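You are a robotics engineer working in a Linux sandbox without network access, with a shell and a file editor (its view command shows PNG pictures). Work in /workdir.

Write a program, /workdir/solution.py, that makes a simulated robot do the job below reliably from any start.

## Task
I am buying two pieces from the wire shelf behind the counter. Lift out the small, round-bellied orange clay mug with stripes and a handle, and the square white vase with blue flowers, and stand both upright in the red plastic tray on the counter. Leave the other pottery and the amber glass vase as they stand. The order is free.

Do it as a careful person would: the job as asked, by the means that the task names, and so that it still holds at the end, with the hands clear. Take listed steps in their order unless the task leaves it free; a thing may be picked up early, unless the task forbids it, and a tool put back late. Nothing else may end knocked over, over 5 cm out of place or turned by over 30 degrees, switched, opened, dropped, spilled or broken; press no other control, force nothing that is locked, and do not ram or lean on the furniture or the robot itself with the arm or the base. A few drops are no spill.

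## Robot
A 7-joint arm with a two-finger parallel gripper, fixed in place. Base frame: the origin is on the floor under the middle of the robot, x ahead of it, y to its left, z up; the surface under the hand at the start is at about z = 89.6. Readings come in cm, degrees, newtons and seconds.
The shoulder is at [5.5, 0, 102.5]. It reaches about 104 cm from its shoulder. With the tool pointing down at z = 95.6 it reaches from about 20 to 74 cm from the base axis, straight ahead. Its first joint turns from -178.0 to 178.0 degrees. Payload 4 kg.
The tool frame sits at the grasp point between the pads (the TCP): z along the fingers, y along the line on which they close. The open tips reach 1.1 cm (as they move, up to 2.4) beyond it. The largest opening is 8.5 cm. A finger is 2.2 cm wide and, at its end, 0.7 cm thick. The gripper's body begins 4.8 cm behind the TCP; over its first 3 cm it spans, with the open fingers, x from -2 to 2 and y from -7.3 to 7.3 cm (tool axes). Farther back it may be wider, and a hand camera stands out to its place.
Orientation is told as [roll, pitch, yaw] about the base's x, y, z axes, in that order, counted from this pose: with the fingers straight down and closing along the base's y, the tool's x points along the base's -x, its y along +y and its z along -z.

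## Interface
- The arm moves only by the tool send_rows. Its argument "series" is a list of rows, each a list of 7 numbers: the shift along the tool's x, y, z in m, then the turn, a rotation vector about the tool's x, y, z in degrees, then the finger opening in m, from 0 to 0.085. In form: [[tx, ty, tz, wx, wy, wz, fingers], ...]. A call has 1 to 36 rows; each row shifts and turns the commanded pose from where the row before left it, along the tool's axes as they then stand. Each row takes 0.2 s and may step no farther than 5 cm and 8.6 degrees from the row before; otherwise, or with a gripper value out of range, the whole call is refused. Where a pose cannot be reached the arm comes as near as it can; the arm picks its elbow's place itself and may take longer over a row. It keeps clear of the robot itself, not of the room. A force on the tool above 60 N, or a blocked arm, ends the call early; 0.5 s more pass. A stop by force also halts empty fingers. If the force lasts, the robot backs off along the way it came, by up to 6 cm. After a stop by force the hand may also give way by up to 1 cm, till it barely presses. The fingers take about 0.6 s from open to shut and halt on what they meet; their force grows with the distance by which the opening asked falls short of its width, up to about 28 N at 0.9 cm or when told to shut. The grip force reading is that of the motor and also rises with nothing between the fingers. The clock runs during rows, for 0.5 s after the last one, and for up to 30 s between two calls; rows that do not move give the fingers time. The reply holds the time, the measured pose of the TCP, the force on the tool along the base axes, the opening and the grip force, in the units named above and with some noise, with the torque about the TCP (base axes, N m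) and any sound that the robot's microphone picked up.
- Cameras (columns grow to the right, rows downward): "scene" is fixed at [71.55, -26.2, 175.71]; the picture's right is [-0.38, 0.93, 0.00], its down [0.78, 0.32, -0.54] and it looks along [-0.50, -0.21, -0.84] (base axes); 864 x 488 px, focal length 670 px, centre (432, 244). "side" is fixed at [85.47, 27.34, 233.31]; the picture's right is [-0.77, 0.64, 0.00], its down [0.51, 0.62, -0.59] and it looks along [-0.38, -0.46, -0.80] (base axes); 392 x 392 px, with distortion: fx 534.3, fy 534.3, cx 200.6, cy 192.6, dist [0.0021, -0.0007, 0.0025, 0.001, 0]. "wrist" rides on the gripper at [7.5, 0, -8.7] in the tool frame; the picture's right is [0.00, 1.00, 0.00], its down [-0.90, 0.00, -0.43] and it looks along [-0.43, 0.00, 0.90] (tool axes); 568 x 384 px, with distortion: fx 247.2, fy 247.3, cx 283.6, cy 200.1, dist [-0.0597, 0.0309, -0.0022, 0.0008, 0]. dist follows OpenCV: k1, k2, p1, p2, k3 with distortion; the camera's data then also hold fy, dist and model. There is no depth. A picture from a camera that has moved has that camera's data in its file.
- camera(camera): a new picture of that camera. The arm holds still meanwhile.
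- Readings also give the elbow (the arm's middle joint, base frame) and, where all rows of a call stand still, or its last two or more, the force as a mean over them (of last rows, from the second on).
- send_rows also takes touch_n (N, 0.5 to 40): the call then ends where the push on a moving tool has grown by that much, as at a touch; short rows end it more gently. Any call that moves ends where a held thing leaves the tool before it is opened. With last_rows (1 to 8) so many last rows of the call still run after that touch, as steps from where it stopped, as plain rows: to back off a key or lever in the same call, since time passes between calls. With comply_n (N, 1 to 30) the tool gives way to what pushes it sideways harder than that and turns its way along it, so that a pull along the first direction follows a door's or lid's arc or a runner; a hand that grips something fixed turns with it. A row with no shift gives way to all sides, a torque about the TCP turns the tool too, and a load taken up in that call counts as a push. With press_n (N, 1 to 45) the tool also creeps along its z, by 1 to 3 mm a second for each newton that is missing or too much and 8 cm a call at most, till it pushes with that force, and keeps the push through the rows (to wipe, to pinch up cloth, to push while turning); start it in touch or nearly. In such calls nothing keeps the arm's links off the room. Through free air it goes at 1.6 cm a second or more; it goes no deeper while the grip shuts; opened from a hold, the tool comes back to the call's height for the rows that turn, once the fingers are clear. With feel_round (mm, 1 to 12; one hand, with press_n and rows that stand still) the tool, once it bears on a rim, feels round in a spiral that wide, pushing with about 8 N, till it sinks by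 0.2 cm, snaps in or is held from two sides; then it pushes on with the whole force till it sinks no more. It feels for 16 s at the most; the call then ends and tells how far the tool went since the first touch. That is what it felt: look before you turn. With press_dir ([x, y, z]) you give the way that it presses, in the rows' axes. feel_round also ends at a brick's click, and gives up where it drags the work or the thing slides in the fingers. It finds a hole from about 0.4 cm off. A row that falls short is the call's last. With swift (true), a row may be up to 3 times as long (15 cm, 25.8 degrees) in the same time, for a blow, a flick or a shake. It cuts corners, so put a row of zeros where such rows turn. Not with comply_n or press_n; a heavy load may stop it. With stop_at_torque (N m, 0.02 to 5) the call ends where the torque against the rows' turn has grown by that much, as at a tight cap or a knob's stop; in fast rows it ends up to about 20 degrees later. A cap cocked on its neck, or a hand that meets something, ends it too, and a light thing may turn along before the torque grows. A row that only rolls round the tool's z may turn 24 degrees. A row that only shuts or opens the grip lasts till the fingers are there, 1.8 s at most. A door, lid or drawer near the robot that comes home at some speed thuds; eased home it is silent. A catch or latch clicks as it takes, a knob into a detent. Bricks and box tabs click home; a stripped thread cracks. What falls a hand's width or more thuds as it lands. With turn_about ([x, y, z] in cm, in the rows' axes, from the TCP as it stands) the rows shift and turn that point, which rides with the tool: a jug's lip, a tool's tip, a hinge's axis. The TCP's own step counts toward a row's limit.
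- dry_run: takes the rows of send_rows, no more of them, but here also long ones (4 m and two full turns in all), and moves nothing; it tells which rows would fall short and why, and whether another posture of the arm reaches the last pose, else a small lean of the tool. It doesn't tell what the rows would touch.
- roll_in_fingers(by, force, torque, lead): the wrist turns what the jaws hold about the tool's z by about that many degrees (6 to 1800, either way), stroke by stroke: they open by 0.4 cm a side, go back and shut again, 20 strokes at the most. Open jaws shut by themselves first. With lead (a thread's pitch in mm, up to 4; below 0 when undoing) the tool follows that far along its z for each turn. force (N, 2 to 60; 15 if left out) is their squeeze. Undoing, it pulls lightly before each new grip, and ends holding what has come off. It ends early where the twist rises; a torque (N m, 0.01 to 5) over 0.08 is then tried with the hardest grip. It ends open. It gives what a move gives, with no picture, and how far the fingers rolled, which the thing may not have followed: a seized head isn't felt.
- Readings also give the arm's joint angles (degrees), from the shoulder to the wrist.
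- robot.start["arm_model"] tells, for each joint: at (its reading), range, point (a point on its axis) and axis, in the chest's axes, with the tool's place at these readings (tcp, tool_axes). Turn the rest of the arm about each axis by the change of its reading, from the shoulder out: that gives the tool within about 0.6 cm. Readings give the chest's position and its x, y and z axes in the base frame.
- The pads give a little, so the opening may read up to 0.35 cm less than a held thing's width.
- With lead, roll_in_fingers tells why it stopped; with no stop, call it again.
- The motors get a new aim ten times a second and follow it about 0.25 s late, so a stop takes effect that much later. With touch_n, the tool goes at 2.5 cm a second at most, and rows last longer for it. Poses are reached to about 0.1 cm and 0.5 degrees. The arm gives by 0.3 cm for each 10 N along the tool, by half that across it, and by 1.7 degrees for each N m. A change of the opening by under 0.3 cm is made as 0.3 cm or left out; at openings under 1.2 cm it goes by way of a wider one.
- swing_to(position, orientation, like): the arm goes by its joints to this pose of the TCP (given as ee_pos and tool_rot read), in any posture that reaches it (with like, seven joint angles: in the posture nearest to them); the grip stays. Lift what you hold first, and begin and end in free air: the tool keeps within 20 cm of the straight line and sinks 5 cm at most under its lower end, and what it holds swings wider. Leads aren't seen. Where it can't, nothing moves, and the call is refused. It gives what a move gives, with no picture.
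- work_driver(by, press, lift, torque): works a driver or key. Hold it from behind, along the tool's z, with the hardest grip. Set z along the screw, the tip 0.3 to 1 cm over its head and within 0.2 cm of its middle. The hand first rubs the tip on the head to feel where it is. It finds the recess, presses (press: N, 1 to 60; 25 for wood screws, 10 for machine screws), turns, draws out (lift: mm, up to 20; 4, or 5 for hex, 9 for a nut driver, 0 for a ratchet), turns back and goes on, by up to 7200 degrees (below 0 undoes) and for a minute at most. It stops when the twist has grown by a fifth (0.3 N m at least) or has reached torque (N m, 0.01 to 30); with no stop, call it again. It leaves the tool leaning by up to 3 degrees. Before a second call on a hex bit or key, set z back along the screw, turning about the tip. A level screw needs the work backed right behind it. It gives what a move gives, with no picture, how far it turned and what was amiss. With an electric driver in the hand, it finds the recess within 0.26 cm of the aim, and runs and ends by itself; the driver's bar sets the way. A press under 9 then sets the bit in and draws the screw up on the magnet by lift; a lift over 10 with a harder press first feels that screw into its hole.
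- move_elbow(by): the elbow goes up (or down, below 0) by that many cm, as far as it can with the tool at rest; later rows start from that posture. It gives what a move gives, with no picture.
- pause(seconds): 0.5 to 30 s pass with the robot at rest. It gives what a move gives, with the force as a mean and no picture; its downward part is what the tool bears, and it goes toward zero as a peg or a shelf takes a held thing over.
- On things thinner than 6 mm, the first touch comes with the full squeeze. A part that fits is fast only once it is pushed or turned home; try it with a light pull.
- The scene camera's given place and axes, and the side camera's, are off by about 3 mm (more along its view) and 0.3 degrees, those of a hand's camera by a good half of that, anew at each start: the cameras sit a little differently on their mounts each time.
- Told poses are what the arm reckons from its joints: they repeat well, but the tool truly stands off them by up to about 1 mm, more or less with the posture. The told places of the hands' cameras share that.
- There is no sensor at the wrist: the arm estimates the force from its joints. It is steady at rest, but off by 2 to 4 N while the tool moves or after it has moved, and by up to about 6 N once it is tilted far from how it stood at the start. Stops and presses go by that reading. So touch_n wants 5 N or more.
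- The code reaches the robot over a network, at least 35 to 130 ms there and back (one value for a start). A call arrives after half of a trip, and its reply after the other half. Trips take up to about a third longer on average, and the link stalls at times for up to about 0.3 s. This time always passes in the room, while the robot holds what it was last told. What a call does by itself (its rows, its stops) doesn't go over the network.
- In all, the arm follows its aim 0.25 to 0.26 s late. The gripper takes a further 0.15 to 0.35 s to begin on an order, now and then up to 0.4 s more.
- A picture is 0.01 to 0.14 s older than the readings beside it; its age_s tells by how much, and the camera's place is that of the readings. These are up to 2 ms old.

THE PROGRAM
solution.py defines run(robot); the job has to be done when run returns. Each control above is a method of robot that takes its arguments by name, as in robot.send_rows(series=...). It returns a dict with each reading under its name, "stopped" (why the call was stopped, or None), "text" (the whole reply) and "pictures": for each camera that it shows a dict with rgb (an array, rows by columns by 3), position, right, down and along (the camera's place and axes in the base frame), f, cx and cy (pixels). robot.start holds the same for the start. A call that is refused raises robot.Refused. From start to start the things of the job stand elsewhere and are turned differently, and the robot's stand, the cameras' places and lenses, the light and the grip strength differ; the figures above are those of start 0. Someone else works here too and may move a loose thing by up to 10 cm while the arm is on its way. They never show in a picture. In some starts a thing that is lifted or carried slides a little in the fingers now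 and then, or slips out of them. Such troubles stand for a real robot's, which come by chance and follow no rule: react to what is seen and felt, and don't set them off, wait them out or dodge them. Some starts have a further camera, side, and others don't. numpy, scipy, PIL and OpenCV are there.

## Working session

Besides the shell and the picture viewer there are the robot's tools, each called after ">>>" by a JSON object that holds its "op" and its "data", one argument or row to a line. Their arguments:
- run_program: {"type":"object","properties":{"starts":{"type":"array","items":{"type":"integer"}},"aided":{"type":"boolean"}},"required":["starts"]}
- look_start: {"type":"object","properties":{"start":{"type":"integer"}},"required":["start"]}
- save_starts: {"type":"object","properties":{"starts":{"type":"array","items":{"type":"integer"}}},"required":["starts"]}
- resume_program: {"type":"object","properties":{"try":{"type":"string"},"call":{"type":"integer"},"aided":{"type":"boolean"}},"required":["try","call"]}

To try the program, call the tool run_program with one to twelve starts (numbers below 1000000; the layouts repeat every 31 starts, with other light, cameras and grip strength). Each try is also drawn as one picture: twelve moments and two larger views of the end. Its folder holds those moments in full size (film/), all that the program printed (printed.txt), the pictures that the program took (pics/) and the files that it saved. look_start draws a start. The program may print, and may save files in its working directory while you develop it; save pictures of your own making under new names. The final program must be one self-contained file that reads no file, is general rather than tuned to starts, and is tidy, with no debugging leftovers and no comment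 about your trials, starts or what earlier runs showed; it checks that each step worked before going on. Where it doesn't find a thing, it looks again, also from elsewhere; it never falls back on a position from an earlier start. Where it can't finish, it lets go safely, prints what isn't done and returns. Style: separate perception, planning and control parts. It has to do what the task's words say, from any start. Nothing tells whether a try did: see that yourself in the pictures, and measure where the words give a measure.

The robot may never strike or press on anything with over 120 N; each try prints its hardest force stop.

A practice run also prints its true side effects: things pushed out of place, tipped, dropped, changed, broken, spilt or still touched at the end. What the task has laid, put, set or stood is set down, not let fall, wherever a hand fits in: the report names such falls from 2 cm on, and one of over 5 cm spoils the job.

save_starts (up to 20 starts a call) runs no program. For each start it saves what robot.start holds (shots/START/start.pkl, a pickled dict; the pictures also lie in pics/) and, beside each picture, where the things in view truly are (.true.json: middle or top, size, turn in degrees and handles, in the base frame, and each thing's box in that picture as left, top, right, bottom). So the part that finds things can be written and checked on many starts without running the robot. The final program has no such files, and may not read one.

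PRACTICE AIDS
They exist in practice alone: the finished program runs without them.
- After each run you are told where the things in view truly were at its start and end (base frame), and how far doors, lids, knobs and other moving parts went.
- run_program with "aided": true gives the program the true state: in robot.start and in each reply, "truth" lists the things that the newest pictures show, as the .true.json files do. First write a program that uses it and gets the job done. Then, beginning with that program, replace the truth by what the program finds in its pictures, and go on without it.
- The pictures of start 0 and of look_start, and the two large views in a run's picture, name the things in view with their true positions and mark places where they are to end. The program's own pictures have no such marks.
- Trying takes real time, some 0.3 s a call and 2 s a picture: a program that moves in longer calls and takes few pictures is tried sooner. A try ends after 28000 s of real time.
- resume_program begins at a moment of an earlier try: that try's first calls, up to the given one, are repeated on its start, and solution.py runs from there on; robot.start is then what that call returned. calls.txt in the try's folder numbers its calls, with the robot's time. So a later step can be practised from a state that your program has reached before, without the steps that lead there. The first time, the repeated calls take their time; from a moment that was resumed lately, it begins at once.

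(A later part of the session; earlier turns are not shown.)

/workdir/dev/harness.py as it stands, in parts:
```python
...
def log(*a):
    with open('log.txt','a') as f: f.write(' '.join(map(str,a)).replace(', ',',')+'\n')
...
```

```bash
        return cls(piece.kind, hold, np.degrees(np.arctan2(axis[0], -axis[2])),
                   to_tool(pose, piece.middle), to_tool(pose, piece.points),
                   np.c_[to_tool(pose, piece.spheres[:, :3]), piece.spheres[:, 3]])

    def after(self, slide):
        middle, points, centres = (slid(points, slide[None])[0]
                                   for points in (self.middle[None], self.points, self.spheres[:, :3]))
        return replace(self, slant=self.slant - slide[2], middle=middle[0], points=points,
                       spheres=np.c_[centres, self.spheres[:, 3]])

    @cached_property
    def _hangs(self):
        tilts = np.arange(-120, 121)
        return tilts, (self.points[:, ::2] @ unit(tilts + 90).T).max(0)

    def hang(self, poses):
        """How far the load reaches below the TCP."""
        return np.interp(poses[..., 4], *self._hangs)

    def centres(self, poses):
        return from_tool(poses, self.spheres[:, :3])


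def grips(arm, space, piece, hold, failed):
    """Distinct tool poses for gripping a piece, the best first; those like the failed ones come late."""
    way = bearing(piece.middle - arm.shoulder)
    turns = lattice(wrap(bearing(piece.axes[:, 2]) + np.arange(0, 360, 5) - way), np.arange(-45, 66, 5))
    poses = np.pad(turns.reshape(-1, 2) + (way, 0), ((0, 0), (3, 0)))
    axes = tool_axes(poses)
    axis = piece.axes[:, 2] @ axes
    slant = np.degrees(np.arctan2(axis[:, 0], -axis[:, 2]))
    offset = np.c_[-0.5 * axis[:, 0], 0 * slant, hold.depth - 0.5 * np.abs(axis[:, 0])]
    poses[:, :3] = piece.placed([hold.height * UP]) + (axes @ offset[..., None])[..., 0]
    stages = np.array([poses, backed(poses, STANDOFF / 2), backed(poses, STANDOFF), raised(poses, LOW_LIFT)])
    gaps = clearances(arm, space, stages, hold.opening).min(0)
    cost = risk(gaps) + (slant / 45) ** 2 + ((poses[:, 3] - way) / 120) ** 2
    if piece.kind is MUG:
        handle_to_side = np.degrees(np.arcsin(np.abs(axes[..., 1] @ piece.axes[:, 0]).clip(0, 1)))
        cost += np.exp((handle_to_side - 42) / 4)
    for pose in failed:
        cost *= 1 + 3 * (norm(poses[:, 3:] - pose[3:]) < 18)
    left = (np.abs(axis[:, 1]) < 0.06) & (np.abs(slant) >= hold.slants[0]) & (np.abs(slant) <= hold.slants[1])
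    while left.any():
        best = np.where(left, cost, np.inf).argmin()
        yield poses[best], gaps[best].min()
        left &= (norm(poses[:, 3:] - poses[best, 3:]) > 14) & (cost < 20 * cost[best] + 20)


def placing(arm, space, tray, load, pose):
    """The tool pose that stands the load in the tray: the mug at the near end, the vase at the far one."""
    ends = sorted(tray.ends(8.2), key=lambda end: norm(end - arm.shoulder[:2]), reverse=load.kind is VASE)
    share, turn = lattice(np.linspace(0, 1, 7), np.arange(-135, 136, 5)).reshape(-1, 2).T
    spots = ends[0] + np.outer(share, ends[1] - ends[0])
    poses = np.c_[spots, 0 * turn, bearing(spots - arm.shoulder[:2]) + turn, 0 * turn + load.slant]
    poses[:, :2] -= (tool_axes(poses) @ load.middle)[:, :2]
    poses[:, 2] = TRAY_FLOOR + load.hang(poses)
    gaps = clearances(arm, space, poses, load.hold.opening, load.spheres)
    for stage in (backed(poses, STANDOFF), raised(poses, tray.height + RIM_CLEARANCE)):
        gaps[:, :3] = np.minimum(gaps[:, :3], clearances(arm, space, stage, load.hold.opening))
    return poses[(risk(gaps) + 8 * np.sqrt(share) + ((poses[:, 3] - pose[3]) / 120) ** 2).argmin()]


def footing(tray, load, poses):
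    """How far the load is from the tray's rim and from the slot between counter and shelf."""
    middle = from_tool(poses, load.middle[None])[..., 0, :]
    rim = np.abs(tray.distance(load.centres(poses)) + 0.7) - 0.7 - load.spheres[:, 3]
    return np.minimum(rim.min(-1), np.abs(middle[..., 1] - SHELF_SETBACK / 2) - 5)


def carry_route(arm, space, tray, load, pose):
    """A path that takes the load to just above its place, low all the way but for the tray's rim."""
    def lifted(poses):
        outside = (tray.distance(load.centres(poses)) - load.spheres[:, 3]).min(-1)
        lift = np.interp(outside, (1.5, 5), (tray.height + RIM_CLEARANCE, LOW_LIFT))
        return raised(poses, lift + load.hang(poses) - poses[..., 2])

    def room(poses):
        gaps = clearances(arm, space, lifted(poses), load.hold.width, load.spheres)
        return np.concatenate([gaps, 2.7 + np.maximum(footing(tray, load, poses), 0)[..., None]], -1)

    goal = placing(arm, space, tray, load, pose)
    path, gap = route(pose, goal, room, np.array([12, 12, 0, 20, abs(goal[4] - pose[4]) / 3]))
    return lifted(path), gap


def free_route(arm, space, start, goal, opening):
    """A path for the empty hand: straight, if that leaves ample room."""
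    def room(poses):
        return clearances(arm, space, poses, opening) * [1, 0.7, 0.7]

    path = densify([start, goal])
    gaps = room(path).min(-1)
    if gaps.min() >= min(3, gaps[0] - 0.2, gaps[-1] - 0.2) and gaps.min() > 1:
        return path, gaps.min()
    return route(start, goal, room, np.array([10, 10, 6, 20, 15]))


def choose_grip(arm, space, tray, piece, failed):
    """The hold and the tool pose from which the piece gets to the tray best, and the least room on the way."""
    hold = RIM if piece.kind is MUG else LIP if piece.lean < 45 else FLANKS
    options = []
    for pose, gap in islice(grips(arm, space, piece, hold, failed), 5):
        gap = min(gap, carry_route(arm, space, tray, Load.of(piece, hold, pose), pose)[1])
        options.append((gap - 0.15 * len(options), pose))
        if gap > 0.8:
            break
    gap, pose = max(options, key=lambda option: option[0], default=(-np.inf, None))
    return hold, pose, gap


E
python - <<'E'
s=open('parts/40_arm.py').read()
a=s.index('def tool_axes'); b=s.index('class Arm')
geo=s[a:b]; open('parts/40_arm.py','w').write(s[:a]+s[b:])
s=open('parts/00_head.py').read()
s=s.replace('def maximise',geo.replace('def backed','''def to_tool(pose, points):
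    return (points - pose[:3]) @ tool_axes(pose)


def from_tool(poses, points):
    return poses[..., None, :3] + points @ np.swapaxes(tool_axes(poses), -1, -2)


def backed''')+'def maximise').replace("from functools import cached_property\n","from functools import cached_property\nfrom itertools import islice\n")
open('parts/00_head.py','w').write(s)
s=open('parts/45_space.py').read()
s=s.replace('''    def centres(spheres):
        return poses[..., None, :3] + spheres[:, :3] @ np.swapaxes(tool_axes(poses), -1, -2)

''','').replace('centres(hand)','from_tool(poses, hand[:, :3])').replace('centres(load)','from_tool(poses, load[:, :3])')
open('parts/45_space.py','w').write(s)
s=open('parts/10_view.py').read()
a=s.index('@dataclass\nclass Tray')
s=s[:a].replace("WIRE_RADIUS = 0.15\n","WIRE_RADIUS = 0.15\nTRAY_FLOOR = 0.4\n")+'''@dataclass
class Tray:
    form: np.ndarray  # x, y, yaw, half length, half width, and the height of the rim's outer edge

    @property
    def middle(self):
        return np.r_[self.form[:2], TRAY_FLOOR]

    @property
    def height(self):
        return max(self.form[5] + 0.3, 3.6)

    def ends(self, inset):
        return [self.form[:2] + side * (self.form[3] - inset) * unit(self.form[2]) for side in (-1, 1)]

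    def distance(self, points):
        """How far points lie outside the rim, seen from above; negative inside."""
        local = (points[..., :2] - self.form[:2]) @ unit(self.form[2] + np.array([0, 90])).T
        return box_distance(*np.moveaxis(np.abs(local) - self.form[3:5], -1, 0))

    def floor(self, point):
        """The height at which something would stand at this point."""
        return TRAY_FLOOR if self.distance(point) < 0 else 0.0


def tray_rims(forms, margin):
    corner, run, turn = 3.2, np.linspace(0.05, 0.95, 10), np.linspace(10, 80, 5)
    core = np.r_[np.c_[np.ones(10), run], np.ones((5, 2)), np.c_[run, np.ones(10)]]
    normal = unit(np.r_[np.zeros(10), turn, np.full(10, 90)])
    quarter = core * (forms[:, None, 3:5] - corner) + normal * (corner + margin)
    local = np.concatenate([quarter * s for s in ((1, 1), (1, -1), (-1, 1), (-1, -1))], 1)
    flat = forms[:, None, :2] + local @ unit(forms[:, 2:3] + [0, 90])
    return np.dstack([flat, np.broadcast_to(forms[:, 5:], flat.shape[:2])])


def rim_contrast(views, forms, margin):
    return contrast(views, "red", tray_rims(forms, -margin), tray_rims(forms, margin)).mean((0, 2))


def find_tray(views):
    """The red tray on the counter, or None."""
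    top = lattice(np.arange(-60, 60, 0.5), np.arange(-40, 10, 0.5), [3])[:, :, 0]
    red = ndimage.binary_opening(consensus(views, "red", top, 0.2) > 0.5, iterations=2)
    blobs, count = ndimage.label(ndimage.binary_closing(red, iterations=3))
    if not count:
        return None
    blob = top[blobs == 1 + np.argmax(np.bincount(blobs.ravel())[1:])]
    centre, (length, width), yaw = cv2.minAreaRect(blob[:, :2].astype(np.float32))
    if length < width:
        length, width, yaw = width, length, yaw + 90
    form = [*centre, yaw, length / 2, width / 2, 3.2]
    for margin in (1.0, 0.3):
        form, strength = maximise(lambda forms: rim_contrast(views, forms, margin), [form],
                                  margin * np.array([1, 1, 3, 1, 1, 0.5]))
    return Tray(form) if strength > 0.15 and form[3] > 10 and form[4] > 6 else None


def follow_tray(tray, views):
    """The same tray, or a new one if the views clearly show that it has been moved."""
    form = tray.form
    for margin in (3.0, 1.0):
        form, strength = maximise(lambda forms: rim_contrast(views, forms, margin), [form],
                                  margin * np.array([2, 2, 6, 0, 0, 0]), brood=200)
    stayed = rim_contrast(views, tray.form[None], 1.0)[0] > 0.7 * strength
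    return tray if stayed or strength < 0.2 else Tray(form)


'''
open('parts/10_view.py','w').write(s)
s=open('parts/45_space.py').read()
a=s.index('def box_distance'); b=s.index('class Space'); bd=s[a:b]
open('parts/45_space.py','w').write(s[:a]+s[b:])
s=open('parts/00_head.py').read(); open('parts/00_head.py','w').write(s.replace('def tool_axes',bd+'def tool_axes'))
E
cat > parts/60_hand.py <<'E'
# ======================================================================================
# Control: the robot's controls
# ======================================================================================

class Setback(Exception):
    """A step did not work."""


class Hand:
    """Moves the tool and takes pictures, all in the counter frame."""

    def __init__(self, robot, frame):
        self.robot, self.state, self.opening = robot, robot.start, 8.5
        self.palettes = {"wrist": Palette(), "scene": Palette()}
        self.use_frame(frame)

    def use_frame(self, frame):
        self.frame, self.arm = frame, Arm(self.robot.start, frame)

    @property
    def axes(self):
        turn = Rotation.from_euler("xyz", self.state["tool_rot"], degrees=True)
        return self.frame.axes.T @ turn.as_matrix() @ TOOL_DOWN

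    @property
    def pose(self):
        place, axes = self.frame.inward(self.state["ee_pos"]), self.axes
        way = bearing(place - self.arm.hand * axes[:, 2] - self.arm.shoulder)
        heading = way + wrap(90 + bearing(axes[:, 1]) - way)
        return np.r_[place, heading, np.degrees(np.arctan2(axes[2, 0], -axes[2, 2]))]

    @property
    def width(self):
        return self.state["gripper_width"]

    @property
    def holding(self):
        return self.state["grasp_force"] > 5 and self.width > 1

    def picture(self, camera="wrist"):
        return self.robot.camera(camera=camera)["pictures"][camera]

    def view(self, picture, camera="wrist"):
        return View(picture, self.frame, self.palettes[camera], self.width if camera == "wrist" else None)

    def look(self, camera="wrist"):
        return self.view(self.picture(camera), camera)

    def _call(self, control, **arguments):
        try:
            self.state = control(**arguments)
        except self.robot.Refused as refusal:
            raise Setback(f"the robot refused a move ({refusal})") from refusal
        return not self.state["stopped"]

    def _rows(self, path, steps):
        nodes = np.array([self.pose, *path])
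        nodes[0, 3] = nodes[1, 3] + wrap(nodes[0, 3] - nodes[1, 3])
        legs, turns = np.diff(nodes, axis=0), np.clip(np.multiply(steps, 3), 1.5, 7)
        times = np.r_[0, np.cumsum(np.maximum(norm(legs[:, :3]) / steps, norm(legs[:, 3:]) / turns) + 1e-9)]
        ticks = np.linspace(0, times[-1], int(np.ceil(times[-1])) + 1)[1:]
        place, axes, rows = nodes[0, :3], self.axes, []
        for pose in np.column_stack([np.interp(ticks, times, column) for column in nodes.T]):
            twist = Rotation.from_matrix(axes.T @ tool_axes(pose)).as_rotvec(degrees=True)
            rows.append(np.r_[(pose[:3] - place) @ axes / 100, twist, self.opening / 100].tolist())
            place, axes = pose[:3], tool_axes(pose)
        return rows

    def move(self, path, steps, **options):
        """Follows the path at so many cm a row, for all legs or for each; tells whether it got there."""
        rows = self._rows(path, steps)
        return (all(self._call(self.robot.send_rows, series=rows[first:first + 36], **options)
                    for first in range(0, len(rows), 36))
                and norm(self.pose[:3] - path[-1][:3]) < 1)

    def swing(self, pose):
        """Goes to a nearby pose by the joints, which also puts the elbow back on top."""
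        turn = Rotation.from_matrix(self.frame.axes @ tool_axes(pose) @ TOOL_DOWN)
        try:
            return self._call(self.robot.swing_to, position=self.frame.outward(pose[:3]).tolist(),
                              orientation=turn.as_euler("xyz", degrees=True).tolist(),
                              like=self.arm.posture(pose).tolist())
        except Setback:
            return self.move([pose], 1.5)

    def set_fingers(self, opening):
        self.opening = float(opening)
        self._call(self.robot.send_rows, series=[[0, 0, 0, 0, 0, 0, self.opening / 100]] * 2)

    def grip(self, width):
        """Shuts on a thing of about this width, then eases off so that it cannot be squeezed out."""
        self.set_fingers(width - 0.9)
        if not self.holding or abs(self.width - width) > 0.6:
            return False
        self.set_fingers(self.width - 0.25)
        return self.holding


E
cat > parts/70_job.py <<'E'
# ======================================================================================
# Control: the job
# ======================================================================================

UNDER_SHOULDER = (5.5, 0, 89.6)
REST = np.array([0.0, -11, 30, 90, 20])
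COUNTER_SWEEP = dict(xs=(19, 12, 1, -5, -18), y=-11, z=29, tilt=18)
FRONT_SWEEP = dict(xs=(-40, -35, -28, -23, -16, -11, -4, 1, 8, 13, 20), y=-6, z=27, tilt=50)
SHELF_SWEEP = dict(xs=(20, 16, 10, 6, 0, -4, -10, -14, -20, -24), y=11, z=28, tilt=52)
LEAST_ROOM = -1.0
MOST_TRIES = 8


class Job:
    def __init__(self, robot):
        self.hand = Hand(robot, Frame(0, UNDER_SHOULDER))
        self.tray, self.pieces = None, {MUG: None, VASE: None}
        self.heights, self.columns = np.zeros(GROUND.shape[:2]), []
        self.stations = {}
        self.failed_grips = {MUG: [], VASE: []}

    # ---- Getting about

    def space(self, without=None):
        """The free space between the fixtures and the pieces, but for one that is being handled."""
        columns = [column for kind, piece in self.pieces.items() if piece and kind is not without
                   for column in piece.columns]
        return Space(self.hand.frame).with_heights(self.heights).with_columns(self.columns + columns)

    def travel(self, goal, space):
        """Takes the empty hand to a pose: in short swings through free air, slowly near things."""
        hand = self.hand
        path, gap = free_route(hand.arm, space, hand.pose, goal, hand.opening)
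        gaps = clearances(hand.arm, space, path, hand.opening)[:, 1:].min(-1)
        if gaps.min() < min(LEAST_ROOM, gaps[0] - 0.5):
            raise Setback("there is no free way for the hand")
        for leg in np.array_split(np.arange(len(path)), len(path) // 15 + 1):
            roomy = gaps[leg].min() > 3
            if not (hand.swing(path[leg[-1]]) if roomy else hand.move(path[leg], gaps[leg].clip(1, 4) / 2)):
                raise Setback("the arm was held up")

    def sweep(self, stations):
        """Wrist pictures from those of the stations that can be reached, each with its station."""
        space, shots = self.space(), []
        for station in stations:
            try:
                self.travel(station, space)
                shots.append((self.hand.picture(), station))
            except Setback as setback:
                print(f"Leaving out a viewpoint: {setback}.")
        if not shots:
            raise Setback("no viewpoint can be reached")
        return shots

    def scan(self, plan):
        return self.sweep(viewpoints(self.hand.arm, self.space(), **plan))

    # ---- Finding things

    def find_bearings(self):
        """Finds the counter, looking again from higher up if need be, and moves out over it."""
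        hand = self.hand
        pictures = hand.robot.start["pictures"]
        for height in (26, 32, None):
            frame, strength = find_counter([hand.view(pictures[c], c) for c in hand.palettes], hand.frame)
            if strength > 0.04:
                break
            if height is None:
                raise Setback("the counter's edge is not to be seen")
            hand.move([raised(hand.pose, height - hand.pose[2])], 1.5)
            pictures = {camera: hand.picture(camera) for camera in hand.palettes}
        hand.use_frame(frame)
        hand.palettes["scene"] = find_palette([hand.view(pictures["scene"], "scene")])
        x, y, z, *turn = hand.pose
        if not hand.move([np.r_[x, y, max(z, 24), turn], np.r_[x, min(y, -14), 28, turn]], 2.5):
            raise Setback("the arm was held up")

    def survey(self):
        """Looks over counter and shelf, maps what stands there and finds the tray and the pieces."""
        hand = self.hand
        self.find_bearings()
        counter, front = self.scan(COUNTER_SWEEP), self.scan(FRONT_SWEEP)
        hand.palettes["wrist"] = find_palette([hand.view(picture) for picture, _ in counter])
        hand.use_frame(refine_counter([hand.view(picture) for picture, _ in counter + front], hand.frame))
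        counter, front = self.keep(counter), self.keep(front)
        votes = stereo_votes(front)
        self.heights = height_map(votes)
        self.columns = [(*post, POST_RADIUS + 0.3, 99) for post in find_posts(counter + front, self.heights)]
        self.heights = height_map(votes + stereo_votes(self.keep(self.scan(SHELF_SWEEP))))

        self.tray = find_tray(counter) or find_tray(self.keep(self.scan({**COUNTER_SWEEP, "z": 38})))
        if not self.tray:
            raise Setback("the red tray is not to be seen")
        self.heights = erased(self.heights, self.tray.distance(GROUND), self.tray.height + 3)
        views = list(self.stations)
        glass = find_standing(GLASS, views, GROUND[..., 1] < 15, self.tray)
        if glass and glass.match > GOOD_MATCH / 2:
            self.columns += glass.columns
        for kind in self.pieces:
            if not self.locate(kind, views):
                self.locate(kind, self.look_around())

    def keep(self, shots):
        """Views of the shots; they are kept to tell later from where a place can be seen."""
        views = {self.hand.view(picture): station for picture, station in shots}
        self.stations.update(views)
        return list(views)

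    def look_at(self, point):
        stations = [self.stations[view] for view in showing(self.stations, point, 5)]
        return [self.hand.view(picture) for picture, _ in self.sweep(stations or [REST])]

    def look_around(self):
        stations = [station + (2, -1, 3, 0, 0) for station in self.stations.values()]
        return [self.hand.view(picture) for picture, _ in self.sweep(stations[::2])]

    def locate(self, kind, views, near=None):
        """Finds a piece in the views, anywhere or near a point; tells whether it is there."""
        region = norm(GROUND - self.hand.arm.shoulder) < 105 if near is None else norm((GROUND - near)[..., :2]) < 20
        piece = find_standing(kind, views, region, self.tray)
        if not piece or piece.match < GOOD_MATCH:
            return False
        if not self.pieces[kind]:
            self.heights = erased(self.heights, piece.distance(GROUND), piece.points[:, 2].max())
        self.pieces[kind] = piece
        return True

    def review(self, kind):
        """Looks afresh where a piece is: first where it should be, then everywhere."""
        expected = self.pieces[kind].middle
        views = self.look_at(expected)
        self.tray = follow_tray(self.tray, views)
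        if not (self.locate(kind, views, expected) or self.locate(kind, self.look_around())):
            self.columns += self.pieces[kind].columns
            self.pieces[kind] = None

    def delivered(self, kind):
        piece = self.pieces[kind]
        return bool(piece) and piece.lean < 5 and self.tray.distance(piece.middle) < -4.5

    # ---- Moving a piece

    def reach(self, kind, pose):
        """Puts the open fingers round a piece, checking on the way that it is still there."""
        hand = self.hand
        self.travel(backed(pose, STANDOFF), self.space())
        for distance, tolerance in ((STANDOFF / 2, 1.5), (0, 0.7), (None, 1.0)):
            piece = self.pieces[kind]
            seen = fit(piece, [hand.look()], (0.8, 0.35, 0.12), [1, 1, 0, 0, 0, 0, 0])
            shift = seen.middle - piece.middle
            if seen.match < 0.5 * piece.match or norm(shift) > tolerance:
                raise Setback("it is no longer where it was")
            if distance is None:
                break
            self.pieces[kind], pose = seen, pose + np.r_[shift, 0, 0]
            path = [backed(pose, distance + STANDOFF / 2), backed(pose, distance)]
            if not hand.move(path, 0.5, touch_n=8):
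                self.failed_grips[kind].append(pose)
                raise Setback("the fingers touched something")

    def feel_load(self, load, snapshot):
        """The load as it now lies in the fingers, and whether it still sits well."""
        hand, piece = self.hand, self.pieces[load.kind]
        middle = from_tool(hand.pose, load.middle[None])[0]
        self.pieces[load.kind] = replace(piece, stance=np.r_[middle[:2], piece.stance[2:]])
        if not hand.holding:
            raise Setback("it slipped out of the fingers")
        slide, match = snapshot.slide(hand.look(), hand.pose)
        if match < 0.25:
            slide = np.r_[-1.5 * tool_axes(hand.pose)[2, ::2], 0]
        now = load.after(slide)
        return now, now.hang(hand.pose) - load.hang(hand.pose) < 1.0

    def carry(self, load, snapshot):
        """Takes the load over its place in the tray, or only to firm ground if it works loose."""
        hand, space, now = self.hand, self.space(without=load.kind), load
        for _ in range(3):
            path, gap = carry_route(hand.arm, space, self.tray, load, hand.pose)
            if gap < LEAST_ROOM - 0.5:
                return
            gaps = clearances(hand.arm, space, path, hand.width, load.spheres)[:, 1:].min(-1)
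            legs = np.array_split(np.arange(1, len(path)), len(path) // 12 + 1)
            for leg, steps in [([0], 0.6)] + [(leg, gaps[leg].clip(1, 3) * 0.6) for leg in legs]:
                arrived = hand.move(raised(path[leg], now.hang(path[leg]) - load.hang(path[leg])), steps)
                now, sits_well = self.feel_load(load, snapshot)
                if not arrived or not sits_well and footing(self.tray, now, hand.pose) > 0.5:
                    return
            planned, self.tray = self.tray, follow_tray(self.tray, [hand.look(), hand.look("scene")])
            if self.tray is planned:
                return

    def lower(self, load, snapshot):
        """Brings the load down till what is under it takes its weight."""
        hand = self.hand
        for force in (5, 8, 11):
            now, _ = self.feel_load(load, snapshot)
            floor = self.tray.floor(self.pieces[load.kind].middle)
            rest = raised(hand.pose, floor + now.hang(hand.pose) - hand.pose[2])
            hand.move([raised(rest, min(1, hand.pose[2] - rest[2])), raised(rest, -1.2)], (0.5, 0.12), touch_n=force)
            if hand.pose[2] < rest[2] + 0.6:
                return
            hand.move([raised(hand.pose, 0.2)], 0.2)

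    def transfer(self, kind, hold, pose):
        """One go at moving a piece; whatever happens, it ends with the fingers open and drawn back."""
        hand = self.hand
        hand.set_fingers(hold.opening)
        try:
            self.reach(kind, pose)
            piece = self.pieces[kind]
            if not hand.grip(hold.width * piece.scale):
                self.failed_grips[kind].append(pose)
                raise Setback("the fingers did not get hold of it")
            load, snapshot = Load.of(piece, hold, hand.pose), Snapshot(piece, hand.look(), hand.pose)
            self.tray = follow_tray(self.tray, [hand.look("scene")])
            try:
                self.carry(load, snapshot)
            finally:
                if hand.holding:
                    self.lower(load, snapshot)
        finally:
            hand.set_fingers(hold.opening)
            if norm(hand.pose[:3] - self.pieces[kind].placed([hold.height * UP])[0]) < STANDOFF - 1:
                hand.move([backed(hand.pose, STANDOFF)], 0.8)

    def needs_moving(self, kind):
        """A piece that stands in the tray must also leave room there for the other one."""
        piece, other = self.pieces[kind], MUG if kind is VASE else VASE
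        if not piece or not self.delivered(kind):
            return bool(piece)
        return not self.delivered(other) and norm((piece.middle - self.tray.middle)[:2]) < 4.5

    def work(self):
        tries, order = {MUG: 0, VASE: 0}, [MUG, VASE]
        while waiting := [kind for kind in order if self.needs_moving(kind) and tries[kind] < MOST_TRIES]:
            kind = waiting[0]
            tries[kind] += 1
            hold, pose, gap = choose_grip(self.hand.arm, self.space(without=kind), self.tray,
                                          self.pieces[kind], self.failed_grips[kind])
            try:
                if gap < LEAST_ROOM:
                    tries[kind] += 2
                    order.sort(key=lambda other: other is kind)
                    raise Setback("there is no room to take it")
                self.transfer(kind, hold, pose)
            except Setback as setback:
                print(f"The {kind.name}: {setback}. Looking again.")
            self.review(kind)


def run(robot):
    job = Job(robot)
    try:
        job.survey()
        job.work()
        job.travel(REST, job.space())
    except Setback as setback:
        print(f"Stopping: {setback}.")
    for kind in job.pieces:
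        if job.delivered(kind):
            print(f"The {kind.name} stands in the tray.")
        else:
            print(f"Not done: the {kind.name} is not seen standing in the tray.")
E
cat >> harness.py <<'E'
def _fmt(x):
    if isinstance(x,Piece): return '%s %s m%.2f'%(x.kind.name[-4:],x.stance.round(2).tolist(),x.match)
    if isinstance(x,Tray): return 'tray %s'%x.form.round(1).tolist()
    if isinstance(x,tuple): return ' '.join(map(_fmt,x))
    if isinstance(x,np.ndarray): return str(x.round(2).tolist()) if x.size<10 else 'path%d->%s'%(len(x),x[-1].round(1).tolist())
    if isinstance(x,(float,np.floating)): return '%.2f'%x
    if isinstance(x,list): return ' '.join(map(_fmt,x[:1]))
    return type(x).__name__
def _trace(name,only=None):
    f=globals()[name]
    def g(*a,**k):
        import time; t=time.process_time(); r=f(*a,**k)
        if only is None or _sys._getframe(1).f_code.co_name in only: log('  >',name,_fmt(r),'(%.1fs)'%(time.process_time()-t))
        return r
    globals()[name]=g
for _n in ('find_standing','find_fallen','find_tray','follow_tray','choose_grip','carry_route','find_posts'):
    if _n in globals(): _trace(_n)
_trace('fit',('reach',)); _trace('route',('free_route',))
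_sl=Snapshot.slide
def _slide(s,*a):
    r=_sl(s,*a); log('  > slide',_fmt(r)); return r
Snapshot.slide=_slide
import builtins as _b
def print(*a): _b.print(*a); log('PRINT',*a)
E
cat > mk.sh <<'E'
cd /workdir/dev; sh build.sh; cat sol.py $1 harness.py > ../solution.py; python -c "import sys; sys.path.insert(0,'/workdir'); import solution" && echo built
E
sh mk.sh
```

```text
built
```

>>> {"op": "run_program", "data": {
  "starts": [1,0],
  "aided": true
}}

```text
start 1: the program ran to its end; ended at 257 s after 179 calls; force stops 0; side effects: none; picture: runs/012_start1/film.png
truly, at the start (base frame, cm): striped clay mug middle [21.8, 56.5, 94.4], turned 127.0 degrees; red tray top [21.0, 17.7, 90.6], turned 162.0 degrees; square flowered vase middle [45.3, 67.0, 98.6], turned -24.0 degrees; amber glass vase middle [8.5, 50.8, 99.0], turned -40.0 degrees; plastic serving tray middle [21.0, 17.7, 91.9], turned 162.0 degrees
truly, at the end (base frame, cm): striped clay mug middle [13.8, 20.2, 94.8], turned 149.0 degrees; red tray top [21.0, 17.7, 90.6], turned 162.0 degrees; square flowered vase middle [27.6, 15.8, 99.0], turned -15.0 degrees; plastic serving tray middle [21.0, 17.7, 91.9], turned 162.0 degrees; amber glass vase middle [8.5, 50.8, 99.0], turned -40.0 degrees; sugar bowl lid middle [49.7, 52.8, 99.6], turned -40.0 degrees; sugar bowl middle [49.7, 52.8, 94.4], turned -40.0 degrees
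The striped mug stands in the tray.
Not done: the flowered vase is not seen standing in the tray.

start 0: the program ran to its end; ended at 292 s after 187 calls; force stops 0; side effects: none; picture: runs/012_start0/film.png
truly, at the start (base frame, cm): striped clay mug middle [51.0, -58.7, 93.8], turned -8.0 degrees; red tray top [23.4, -42.0, 90.0], turned 178.0 degrees; square flowered vase middle [29.3, -80.8, 97.8], turned -167.0 degrees; plastic serving tray middle [23.4, -42.0, 91.4], turned 178.0 degrees; sugar bowl lid middle [17.3, -71.9, 98.9], turned 177.0 degrees; sugar bowl middle [17.3, -71.9, 93.7], turned 177.0 degrees; stacked side plate middle [-24.8, -60.2, 91.8], turned 177.0 degrees; stacked side plate middle [-24.8, -60.2, 91.2], turned 177.0 degrees; stacked side plate middle [-24.8, -60.2, 90.5], turned 177.0 degrees
truly, at the end (base frame, cm): striped clay mug middle [15.8, -42.1, 94.2], turned -23.0 degrees; red tray top [23.4, -42.0, 90.0], turned 178.0 degrees; square flowered vase middle [31.6, -42.5, 98.2], turned -142.0 degrees; plastic serving tray middle [23.4, -42.0, 91.4], turned 178.0 degrees; stacked dinner plate middle [-2.4, -64.9, 148.7], turned 177.0 degrees; stacked dinner plate middle [-2.4, -64.9, 149.4], turned 177.0 degrees; stacked dinner plate middle [-2.4, -64.9, 150.0], turned 177.0 degrees; stacked dinner plate middle [-2.4, -64.9, 150.7], turned 177.0 degrees; sugar bowl lid middle [17.3, -71.9, 98.9], turned 177.0 degrees
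truly, parts that move: shopping basket left handle turns from 90 (shut) to -12 (open) degrees: 90 at the start, 90 to 90 on the way, 90 at the end
The striped mug: it slipped out of the fingers. Looking again.
The striped mug stands in the tray.
The flowered vase stands in the tray.
```

```bash
cd /workdir; cat > dev/lg.sh <<'E'
# usage: lg.sh run [all]
if [ -z "$2" ]; then grep -v -E ' pic |travel/swing' /workdir/runs/$1/log.txt; else cat /workdir/runs/$1/log.txt; fi | sed -E 's/ q \[[^]]*\]//; s|/_call||; s|/<genexpr>||; s|^([0-9]+) ([a-z_]+/)*([a-z_]+/[a-z_]+) |\1 \3 |; s/the force on the tool changed by as much as was asked/TOUCH/' | cut -c1-210
E
sh dev/lg.sh 012_start1; echo; sh dev/lg.sh 012_start0 | head -48
```

```text
1 find_bearings/move t 2.4 [-25.8,-18.2,28.0,218.8,0.0] F [-0.1,0.3,-1.2] w 8.51 0.0   mug[-22.6,8.6,4.8] y165 t0 vase[-10.8,31.5,9.0] y14 t0
  > route path107->[19.0,-11.0,29.0,82.4,18.0] -3.06 (0.7s)
2 travel/move t 6.5 [-22.2,-11.5,25.2,202.6,31.4] F [-1.2,-3.8,-1.9] w 8.51 0.0   mug[-22.6,8.6,4.8] y165 t0 vase[-10.8,31.5,9.0] y14 t0
5 swing/move t 11.2 [-14.5,2.8,19.0,168.2,98.4] F [-1.4,-2.3,-0.6] w 8.51 0.1   mug[-22.6,8.6,4.8] y165 t0 vase[-10.8,31.5,9.0] y14 t0
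19 travel/move t 29.1 [-18.0,-11.1,28.9,127.3,18.0] F [-1.2,0.3,0.1] w 8.51 0.1   mug[-22.6,8.6,4.8] y165 t0 vase[-10.8,31.5,9.0] y14 t0
  > route path35->[-40.0,-6.0,27.0,141.0,50.0] 1.34 (0.7s)
21 travel/move t 31.7 [-20.6,-8.4,27.1,145.5,38.3] F [0.0,-2.8,-2.2] w 8.51 0.1   mug[-22.6,8.6,4.8] y165 t0 vase[-10.8,31.5,9.0] y14 t0
23 travel/move t 36.6 [-40.0,-6.0,27.1,141.0,50.4] F [-1.1,-1.0,-0.8] w 8.51 0.0   mug[-22.6,8.6,4.8] y165 t0 vase[-10.8,31.5,9.0] y14 t0
25 travel/move t 38.2 [-35.0,-5.9,27.0,134.0,50.3] F [-1.1,-1.9,-1.8] w 8.51 0.2   mug[-22.6,8.6,4.8] y165 t0 vase[-10.8,31.5,9.0] y14 t0
27 travel/move t 40.1 [-28.0,-6.1,27.0,121.0,49.8] F [-1.5,0.9,-1.6] w 8.51 0.0   mug[-22.6,8.6,4.8] y165 t0 vase[-10.8,31.5,9.0] y14 t0
29 travel/move t 41.9 [-23.0,-6.0,27.0,109.3,50.0] F [-2.0,-0.2,1.2] w 8.51 0.0   mug[-22.6,8.6,4.8] y165 t0 vase[-10.8,31.5,9.0] y14 t0
31 travel/move t 44.1 [-15.9,-6.1,27.1,96.4,49.9] F [-1.3,1.7,-0.8] w 8.51 0.1   mug[-22.6,8.6,4.8] y165 t0 vase[-10.8,31.5,9.0] y14 t0
33 travel/move t 45.3 [-11.1,-6.0,26.9,94.6,50.2] F [-2.6,-0.3,0.0] w 8.51 0.1   mug[-22.6,8.6,4.8] y165 t0 vase[-10.8,31.5,9.0] y14 t0
  > find_posts [-36.4,3.4] (0.1s)
64 travel/move t 85.6 [-24.0,11.0,28.0,99.6,52.1] F [-2.8,-0.4,0.1] w 8.51 0.0   mug[-22.7,8.7,4.1] y166 t0 vase[-11.2,31.8,8.3] y15 t0
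  > find_tray tray [1.2,-21.8,21.8,15.1,8.8,3.1] (0.1s)
  > find_standing vase [-29.31,-4.12,8.73,-2.42,0.0,0.0,0.97] m0.27 (0.8s)
  > find_standing  mug [-22.1,8.49,4.3,166.07,0.0,0.0,1.02] m0.64 (1.4s)
  > find_standing vase [-11.42,31.63,8.47,15.29,0.0,0.0,1.01] m0.68 (1.3s)
  > carry_route path44->[-5.2,-24.4,12.4,211.9,15.0] 2.70 (0.9s)
  > choose_grip Hold [-22.1,8.49,7.71,190.0,15.0] 2.70 (1.0s)
66 transfer/set_fingers t 105.4 [-23.9,11.0,28.0,99.6,52.2] F [-2.8,-0.5,0.2] w 8.51 0.1   mug[-22.7,8.7,4.1] y166 t0 vase[-11.2,31.8,8.3] y15 t0
  > route path32->[-20.6,8.8,13.5,190.0,15.0] 1.90 (0.7s)
67 travel/move t 108.6 [-20.5,12.1,23.7,138.9,53.6] F [-2.5,0.4,-1.5] w 8.51 0.1   mug[-22.7,8.7,4.1] y166 t0 vase[-11.2,31.8,8.3] y15 t0
  > fit  mug [-22.04,8.5,4.3,166.07,0.0,0.0,1.02] m0.52 (0.0s)
71 reach/move t 116.4 [-21.3,8.6,10.5,189.9,15.0] F [0.7,0.4,-2.2] w 8.51 0.0   mug[-22.7,8.7,4.1] y166 t0 vase[-11.2,31.8,8.3] y15 t0
  > fit  mug [-22.05,8.53,4.3,166.07,0.0,0.0,1.02] m0.48 (0.0s)
73 reach/move t 118.4 [-22.0,8.6,7.7,190.4,15.0] F [-1.4,0.0,-1.2] w 8.51 0.0   mug[-22.7,8.7,4.1] y166 t0 vase[-11.2,31.8,8.3] y15 t0
  > fit  mug [-22.11,8.49,4.3,166.07,0.0,0.0,1.02] m0.36 (0.0s)
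75 grip/set_fingers t 120.4 [-22.0,8.6,7.8,190.3,14.8] F [-1.8,-0.6,1.2] w 7.52 30.8   mug[-22.7,8.7,4.1] y166 t0 vase[-11.2,31.8,8.3] y15 t0
76 grip/set_fingers t 121.8 [-22.0,8.6,7.8,190.3,14.9] F [-1.6,-0.3,1.7] w 7.52 19.0   mug[-22.7,8.7,4.1] y166 t0 vase[-11.2,31.8,8.3] y15 t0
  > follow_tray tray [1.2,-21.8,21.8,15.1,8.8,3.1] (0.1s)
  > carry_route path45->[-5.3,-24.3,12.5,211.9,14.9] 2.70 (0.9s)
79 carry/move t 124.5 [-22.0,8.5,10.1,190.4,15.1] F [0.3,0.3,-3.5] w 7.52 19.1   mug[-22.6,8.6,6.3] y166 t0 vase[-11.2,31.8,8.3] y15 t0
  > slide [-0.02,0.14,-0.25] 0.79
81 carry/move t 126.3 [-14.5,6.4,10.4,195.6,14.8] F [0.2,-0.6,-1.7] w 7.52 18.5   mug[-15.2,6.5,6.6] y171 t1 vase[-11.2,31.8,8.3] y15 t0
  > slide [-0.03,0.17,-0.38] 0.62
83 carry/move t 128.2 [-11.4,-3.8,10.3,201.3,15.1] F [0.4,-1.6,-1.6] w 7.52 18.7   mug[-12.1,-3.8,6.5] y177 t0 vase[-11.2,31.8,8.3] y15 t0
  > slide [-0.12,0.34,-1.06] 0.49
85 carry/move t 130.2 [-8.3,-14.2,12.9,206.5,14.7] F [-0.9,-0.2,-1.2] w 7.52 18.3   mug[-9.0,-14.2,9.2] y-177 t0 vase[-11.2,31.8,8.3] y15 t0
  > slide [0.03,0.11,0.13] 0.57
87 carry/move t 132.1 [-5.1,-24.2,12.7,212.0,15.1] F [0.2,0.6,-3.2] w 7.52 18.6   mug[-5.8,-24.4,8.9] y-171 t1 vase[-11.2,31.8,8.3] y15 t0
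  > slide [0.08,-0.01,0.14] 0.61
  > follow_tray tray [1.2,-21.8,21.8,15.1,8.8,3.1] (0.1s)
  > slide [0.06,0.08,-0.04] 0.64
92 lower/move t 136.7 [-5.1,-24.3,8.2,212.1,14.8] F [-0.3,0.1,1.0] w 7.52 18.9 stopped in row 18: the force on the tool changed by as much as was ask  mug[-5.8,-24.4,4.5] y-171 t0 vase[-11.2,31.8,8.3] y15 t0
93 transfer/set_fingers t 138.0 [-5.1,-24.3,8.2,212.1,14.8] F [-0.5,0.3,1.2] w 8.51 0.0   mug[-5.8,-24.4,4.5] y-171 t0 vase[-11.2,31.8,8.3] y15 t0
94 transfer/move t 140.2 [-3.8,-23.4,14.1,212.1,14.7] F [-1.9,-0.6,-1.6] w 8.51 0.0   mug[-5.8,-24.4,4.5] y-171 t0 vase[-11.2,31.8,8.3] y15 t0
102 travel/move t 153.5 [-18.0,-11.0,29.0,127.1,18.0] F [-1.3,0.2,-1.6] w 8.51 0.1   mug[-5.8,-24.4,4.5] y-171 t0 vase[-11.2,31.8,8.3] y15 t0
  > follow_tray tray [1.2,-21.8,21.8,15.1,8.8,3.1] (0.1s)
  > find_standing  mug [-5.2,-24.29,4.67,187.81,0.0,0.0,1.02] m0.64 (0.3s)
  > carry_route path60->[8.2,-19.6,21.5,145.5,45.0] 0.86 (1.2s)
  > choose_grip Hold [-10.93,31.22,16.84,140.0,45.0] 0.86 (1.2s)
104 transfer/set_fingers t 156.9 [-18.0,-11.0,29.0,127.0,18.1] F [-1.7,-0.2,-1.9] w 6.05 0.0   mug[-5.8,-24.4,4.5] y-171 t0 vase[-11.2,31.8,8.3] y15 t0
  > route path52->[-7.7,28.5,21.1,140.0,45.0] 1.13 (0.7s)
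105 travel/move t 159.8 [-12.5,-4.0,26.0,146.8,38.0] F [-1.1,-0.9,-0.3] w 6.05 0.1   mug[-5.8,-24.4,4.5] y-171 t0 vase[-11.2,31.8,8.3] y15 t0
  > fit vase [-11.27,31.67,8.47,15.29,0.0,0.0,1.01] m0.66 (0.0s)
110 reach/move t 167.5 [-9.2,29.9,19.0,140.0,45.1] F [-3.0,0.6,-0.4] w 6.05 0.0   mug[-5.8,-24.4,4.5] y-171 t0 vase[-11.2,31.8,8.3] y15 t0
  > fit vase [-11.28,31.67,8.47,15.29,0.0,0.0,1.01] m0.69 (0.0s)
112 reach/move t 169.6 [-10.7,31.3,16.9,140.0,44.5] F [-2.7,0.9,-1.5] w 6.05 0.0   mug[-5.8,-24.4,4.5] y-171 t0 vase[-11.2,31.8,8.3] y15 t0
  > fit vase [-11.24,31.7,8.47,15.29,0.0,0.0,1.01] m0.58 (0.0s)
114 grip/set_fingers t 171.7 [-10.7,31.3,16.9,139.9,44.6] F [-3.0,-0.2,-0.9] w 3.49 29.9   mug[-5.8,-24.4,4.5] y-171 t0 vase[-11.3,31.7,8.3] y15 t0
115 grip/set_fingers t 173.1 [-10.7,31.3,16.9,139.9,44.6] F [-2.7,0.0,-1.2] w 3.52 19.3   mug[-5.8,-24.4,4.5] y-171 t0 vase[-11.3,31.7,8.3] y15 t0
  > follow_tray tray [1.2,-21.8,21.8,15.1,8.8,3.1] (0.1s)
  > carry_route path57->[8.2,-19.6,21.6,145.5,44.6] 0.83 (1.2s)
118 carry/move t 176.0 [-10.8,31.2,19.1,139.9,44.7] F [-2.0,-1.0,-3.8] w 3.52 19.1   mug[-5.8,-24.4,4.5] y-171 t0 vase[-11.4,31.8,10.5] y16 t1
  > slide [-0.01,0.04,-0.11] 0.93
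120 carry/move t 179.2 [-8.8,19.6,19.3,137.1,44.4] F [-2.0,-0.4,-4.3] w 3.49 18.9   mug[-5.8,-24.4,4.5] y-171 t0 vase[-9.3,20.1,10.7] y13 t0
  > slide [0.02,-0.01,0.19] 0.85
122 carry/move t 181.2 [-5.6,9.4,19.2,138.5,44.6] F [-1.9,0.3,-3.9] w 3.49 18.8   mug[-5.8,-24.4,4.5] y-171 t0 vase[-6.1,10.0,10.6] y14 t1
  > slide [-0.03,0.05,0.63] 0.82
124 carry/move t 183.5 [-1.2,-0.4,19.2,143.5,44.9] F [-1.1,0.4,-3.5] w 3.49 18.5   mug[-5.8,-24.4,4.5] y-171 t0 vase[-1.8,0.0,10.6] y19 t0
  > slide [-0.06,0.04,0.47] 0.68
126 carry/move t 185.6 [3.3,-10.3,21.6,147.3,44.4] F [-0.5,-0.8,-2.1] w 3.49 18.7   mug[-5.8,-24.4,4.5] y-171 t0 vase[2.8,-10.0,13.0] y23 t1
  > slide [-0.0,-0.06,0.83] 0.82
128 carry/move t 187.4 [8.2,-19.6,21.6,145.5,44.9] F [-1.1,0.3,-2.4] w 3.46 17.8   mug[-5.8,-24.4,4.5] y-171 t0 vase[7.6,-19.2,13.0] y24 t1
  > slide [-0.14,0.09,1.05] 0.80
  > follow_tray tray [1.2,-21.8,21.8,15.1,8.8,3.1] (0.1s)
  > slide [-0.13,0.14,1.02] 0.79
133 lower/move t 192.3 [8.2,-19.6,17.4,145.6,44.8] F [-2.2,-1.1,-3.1] w 3.46 18.3 stopped in row 19: the force on the tool changed by as much as was ask  mug[-5.8,-24.4,4.5] y-171 t0 vase[7.6,-19.0,8.7] y24 t1
134 transfer/set_fingers t 193.8 [8.2,-19.6,17.4,145.5,44.8] F [-1.9,-1.3,-0.3] w 6.02 0.0   mug[-5.8,-24.4,4.5] y-171 t0 vase[7.6,-19.0,8.7] y24 t0
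135 transfer/move t 195.9 [11.8,-22.1,21.6,145.4,44.7] F [-0.8,-0.6,-0.1] w 6.02 0.1   mug[-5.8,-24.4,4.5] y-171 t0 vase[7.6,-19.0,8.7] y24 t0
  > route path27->[19.0,-11.0,29.0,82.4,18.0] 2.50 (0.7s)
  > follow_tray tray [1.2,-21.8,21.8,15.1,8.8,3.1] (0.1s)
  > find_standing vase [7.56,-20.85,8.25,73.13,0.0,0.0,0.93] m0.20 (0.1s)
150 travel/move t 216.6 [-15.9,-12.0,32.0,126.9,17.9] F [0.0,-1.7,0.8] w 6.02 0.1   mug[-5.8,-24.4,4.5] y-171 t0 vase[7.6,-19.0,8.7] y24 t0
  > route path32->[-33.0,-7.0,30.0,134.0,50.0] 0.79 (0.7s)
152 travel/move t 219.1 [-16.9,-9.1,29.7,147.2,38.1] F [-1.6,-0.8,-0.9] w 6.02 0.0   mug[-5.8,-24.4,4.5] y-171 t0 vase[7.6,-19.0,8.7] y24 t0
154 travel/move t 223.3 [-33.0,-6.9,29.9,134.1,50.2] F [-2.4,0.7,-1.5] w 6.02 0.1   mug[-5.8,-24.4,4.5] y-171 t0 vase[7.6,-19.0,8.7] y24 t0
  > route path21->[-21.0,-7.0,30.0,109.2,50.0] 0.76 (0.7s)
156 travel/move t 226.0 [-25.4,-6.6,28.5,134.4,57.0] F [-2.3,-1.0,-0.6] w 6.02 0.1   mug[-5.8,-24.4,4.5] y-171 t0 vase[7.6,-19.0,8.7] y24 t0
157 travel/move t 228.2 [-21.0,-6.9,30.1,108.7,49.8] F [-0.5,1.3,-0.5] w 6.02 0.0   mug[-5.8,-24.4,4.5] y-171 t0 vase[7.6,-19.0,8.7] y24 t0
  > route path19->[-9.0,-7.0,30.0,94.4,50.0] 0.60 (0.7s)
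159 travel/move t 230.5 [-14.5,-5.1,28.7,118.7,50.7] F [0.0,-1.4,-0.1] w 6.02 0.0   mug[-5.8,-24.4,4.5] y-171 t0 vase[7.6,-19.0,8.7] y24 t0
  > find_standing vase [8.41,-21.12,8.47,25.72,0.0,0.0,0.96] m0.29 (0.8s)
PRINT The striped mug stands in the tray.
PRINT Not done: the flowered vase is not seen standing in the tray.

1 find_bearings/move t 2.1 [-0.6,-14.0,28.0,3.5,0.0] F [1.2,-0.3,-0.6] w 8.52 0.1   mug[-49.1,8.7,4.2] y175 t0 vase[-28.8,32.1,8.2] y16 t0
21 travel/move t 24.4 [-23.0,-6.0,27.0,99.5,49.8] F [2.1,-1.0,-0.8] w 8.52 0.0   mug[-49.1,8.7,4.2] y175 t0 vase[-28.8,32.1,8.2] y16 t0
  > route path26->[-16.0,-6.0,27.0,126.4,50.0] 1.32 (0.7s)
23 travel/move t 27.2 [-21.0,-1.8,26.4,117.4,37.2] F [1.1,-1.1,0.7] w 8.52 0.1   mug[-49.1,8.7,4.2] y175 t0 vase[-28.8,32.1,8.2] y16 t0
24 travel/move t 30.0 [-15.9,-6.0,26.9,126.4,50.3] F [0.1,-1.4,1.9] w 8.52 0.1   mug[-49.1,8.7,4.2] y175 t0 vase[-28.8,32.1,8.2] y16 t0
26 travel/move t 31.6 [-11.1,-6.1,27.0,114.6,49.9] F [1.3,-2.1,0.3] w 8.52 0.0   mug[-49.1,8.7,4.2] y175 t0 vase[-28.8,32.1,8.2] y16 t0
28 travel/move t 33.6 [-3.9,-5.9,27.1,96.6,50.1] F [0.7,-0.2,-0.1] w 8.52 0.0   mug[-49.1,8.7,4.2] y175 t0 vase[-28.8,32.1,8.2] y16 t0
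30 travel/move t 35.0 [1.0,-6.0,27.0,89.2,50.0] F [1.7,-0.6,0.1] w 8.52 0.1   mug[-49.1,8.7,4.2] y175 t0 vase[-28.8,32.1,8.2] y16 t0
  > find_posts [-53.6,3.2] (0.1s)
  > find_tray tray [-20.5,-6.5,1.2,16.4,9.5,3.3] (0.1s)
  > find_standing vase [-46.68,-4.32,8.55,-0.57,0.0,0.0,0.95] m0.23 (0.7s)
  > find_standing  mug [-48.21,8.28,4.27,173.32,0.0,0.0,1.02] m0.49 (1.3s)
  > find_standing vase [-28.7,31.57,8.31,15.52,0.0,0.0,0.99] m0.58 (1.1s)
  > carry_route path48->[-12.2,-6.4,12.4,180.8,60.0] 0.79 (0.9s)
  > carry_route path47->[-12.2,-6.4,12.5,185.8,45.0] 0.79 (0.9s)
  > carry_route path49->[-12.2,-6.4,12.5,10.8,-45.0] 0.79 (0.9s)
  > carry_route path47->[-12.3,-6.4,12.5,190.8,30.0] 0.46 (0.9s)
  > carry_route path48->[-12.3,-6.4,12.5,10.8,-30.0] 0.46 (0.9s)
  > choose_grip Hold [-48.15,8.3,7.68,195.0,60.0] 0.79 (4.5s)
59 transfer/set_fingers t 94.0 [-24.0,11.0,28.0,99.6,52.0] F [0.5,-1.7,0.3] w 8.52 0.0   mug[-49.0,8.3,4.2] y175 t0 vase[-28.7,31.6,8.2] y16 t0
62 travel/move t 105.0 [-43.2,9.6,10.6,195.1,60.1] F [-2.8,-1.1,3.3] w 8.52 0.1   mug[-49.0,8.3,4.2] y175 t0 vase[-28.7,31.6,8.2] y16 t0
  > fit  mug [-48.28,8.36,4.27,173.32,0.0,0.0,1.02] m0.48 (0.0s)
64 reach/move t 107.1 [-45.7,9.1,9.2,195.1,60.1] F [-3.4,-1.7,5.0] w 8.52 0.1   mug[-49.0,8.3,4.2] y175 t0 vase[-28.7,31.6,8.2] y16 t0
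  > fit  mug [-48.32,8.35,4.27,173.32,0.0,0.0,1.02] m0.45 (0.0s)
66 reach/move t 109.1 [-48.2,8.4,7.6,195.0,60.1] F [-3.3,-1.3,3.5] w 8.52 0.0   mug[-49.0,8.3,4.2] y175 t0 vase[-28.7,31.6,8.2] y16 t0
  > fit  mug [-48.35,8.33,4.27,173.32,0.0,0.0,1.02] m0.42 (0.0s)
68 grip/set_fingers t 110.8 [-48.2,8.4,7.7,195.0,60.2] F [-3.3,-0.9,4.2] w 7.6 22.0   mug[-49.1,8.4,4.2] y174 t0 vase[-28.7,31.6,8.2] y16 t0
69 grip/set_fingers t 112.2 [-48.2,8.4,7.7,195.1,60.0] F [-2.3,-0.8,4.1] w 7.6 16.8   mug[-49.0,8.4,4.2] y174 t0 vase[-28.7,31.6,8.2] y16 t0
  > follow_tray tray [-20.5,-6.5,1.2,16.4,9.5,3.3] (0.1s)
  > carry_route path48->[-12.2,-6.3,12.4,180.8,60.0] 0.77 (1.0s)
72 carry/move t 115.0 [-48.2,8.4,10.0,195.1,60.0] F [-0.7,0.1,0.1] w 7.6 17.4   mug[-49.0,8.4,6.5] y174 t0 vase[-28.7,31.6,8.2] y16 t0
  > slide [-0.01,-0.01,-0.4] 0.92
74 carry/move t 116.7 [-41.5,9.9,10.6,191.6,60.2] F [-1.5,-1.8,4.0] w 7.32 0.1 stopped in row 6: the held thing left the tool; the commanded pose is   mug[-46.8,10.3,4.2] y172 t0 vase[-28.7,31.6,8.2] y16 t0
75 transfer/set_fingers t 118.0 [-41.5,10.0,10.6,191.6,60.1] F [-1.4,-1.6,4.3] w 8.52 0.0   mug[-46.8,10.3,4.2] y172 t0 vase[-28.7,31.6,8.2] y16 t0
76 transfer/move t 120.2 [-36.4,11.0,13.6,191.6,60.1] F [-0.6,-0.4,4.2] w 8.52 0.1   mug[-46.8,10.3,4.2] y172 t0 vase[-28.7,31.6,8.2] y16 t0
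PRINT The striped mug: it slipped out of the fingers. Looking again.
  > route path37->[-35.0,-6.0,27.0,104.0,50.0] 2.33 (0.7s)
  > route path29->[-16.0,-6.0,27.0,126.4,50.0] 1.56 (0.7s)
87 travel/move t 145.1 [-16.0,-6.0,27.0,126.8,50.3] F [0.3,-2.3,2.0] w 8.52 0.0   mug[-46.8,10.3,4.2] y172 t0 vase[-28.7,31.6,8.2] y16 t0
89 travel/move t 146.9 [-10.0,-6.0,27.0,111.6,50.1] F [0.8,-1.5,0.4] w 8.52 0.1   mug[-46.8,10.3,4.2] y172 t0 vase[-28.7,31.6,8.2] y16 t0
90 travel/move t 148.6 [-4.0,-6.0,27.0,96.6,49.9] F [0.2,-1.7,1.4] w 8.52 0.1   mug[-46.8,10.3,4.2] y172 t0 vase[-28.7,31.6,8.2] y16 t0
  > route path29->[-14.0,11.0,28.0,95.6,52.0] 1.46 (0.7s)
92 travel/move t 151.5 [-6.1,2.7,27.0,126.4,49.4] F [-0.9,-1.1,1.0] w 8.52 0.1   mug[-46.8,10.3,4.2] y172 t0 vase[-28.7,31.6,8.2] y16 t0
  > follow_tray tray [-20.5,-6.5,1.2,16.4,9.5,3.3] (0.2s)
  > find_standing  mug [-45.93,10.28,4.27,169.0,0.0,0.0,1.02] m0.47 (0.4s)
  > carry_route path45->[-12.2,-6.4,12.5,185.8,40.0] 2.70 (1.0s)
  > choose_grip Hold [-45.86,10.29,7.72,190.0,40.0] 2.70 (1.0s)
95 transfer/set_fingers t 160.3 [-14.0,11.0,28.0,95.5,52.0] F [0.6,-2.2,0.6] w 8.52 0.0   mug[-46.8,10.3,4.2] y172 t0 vase[-28.7,31.6,8.2] y16 t0
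```

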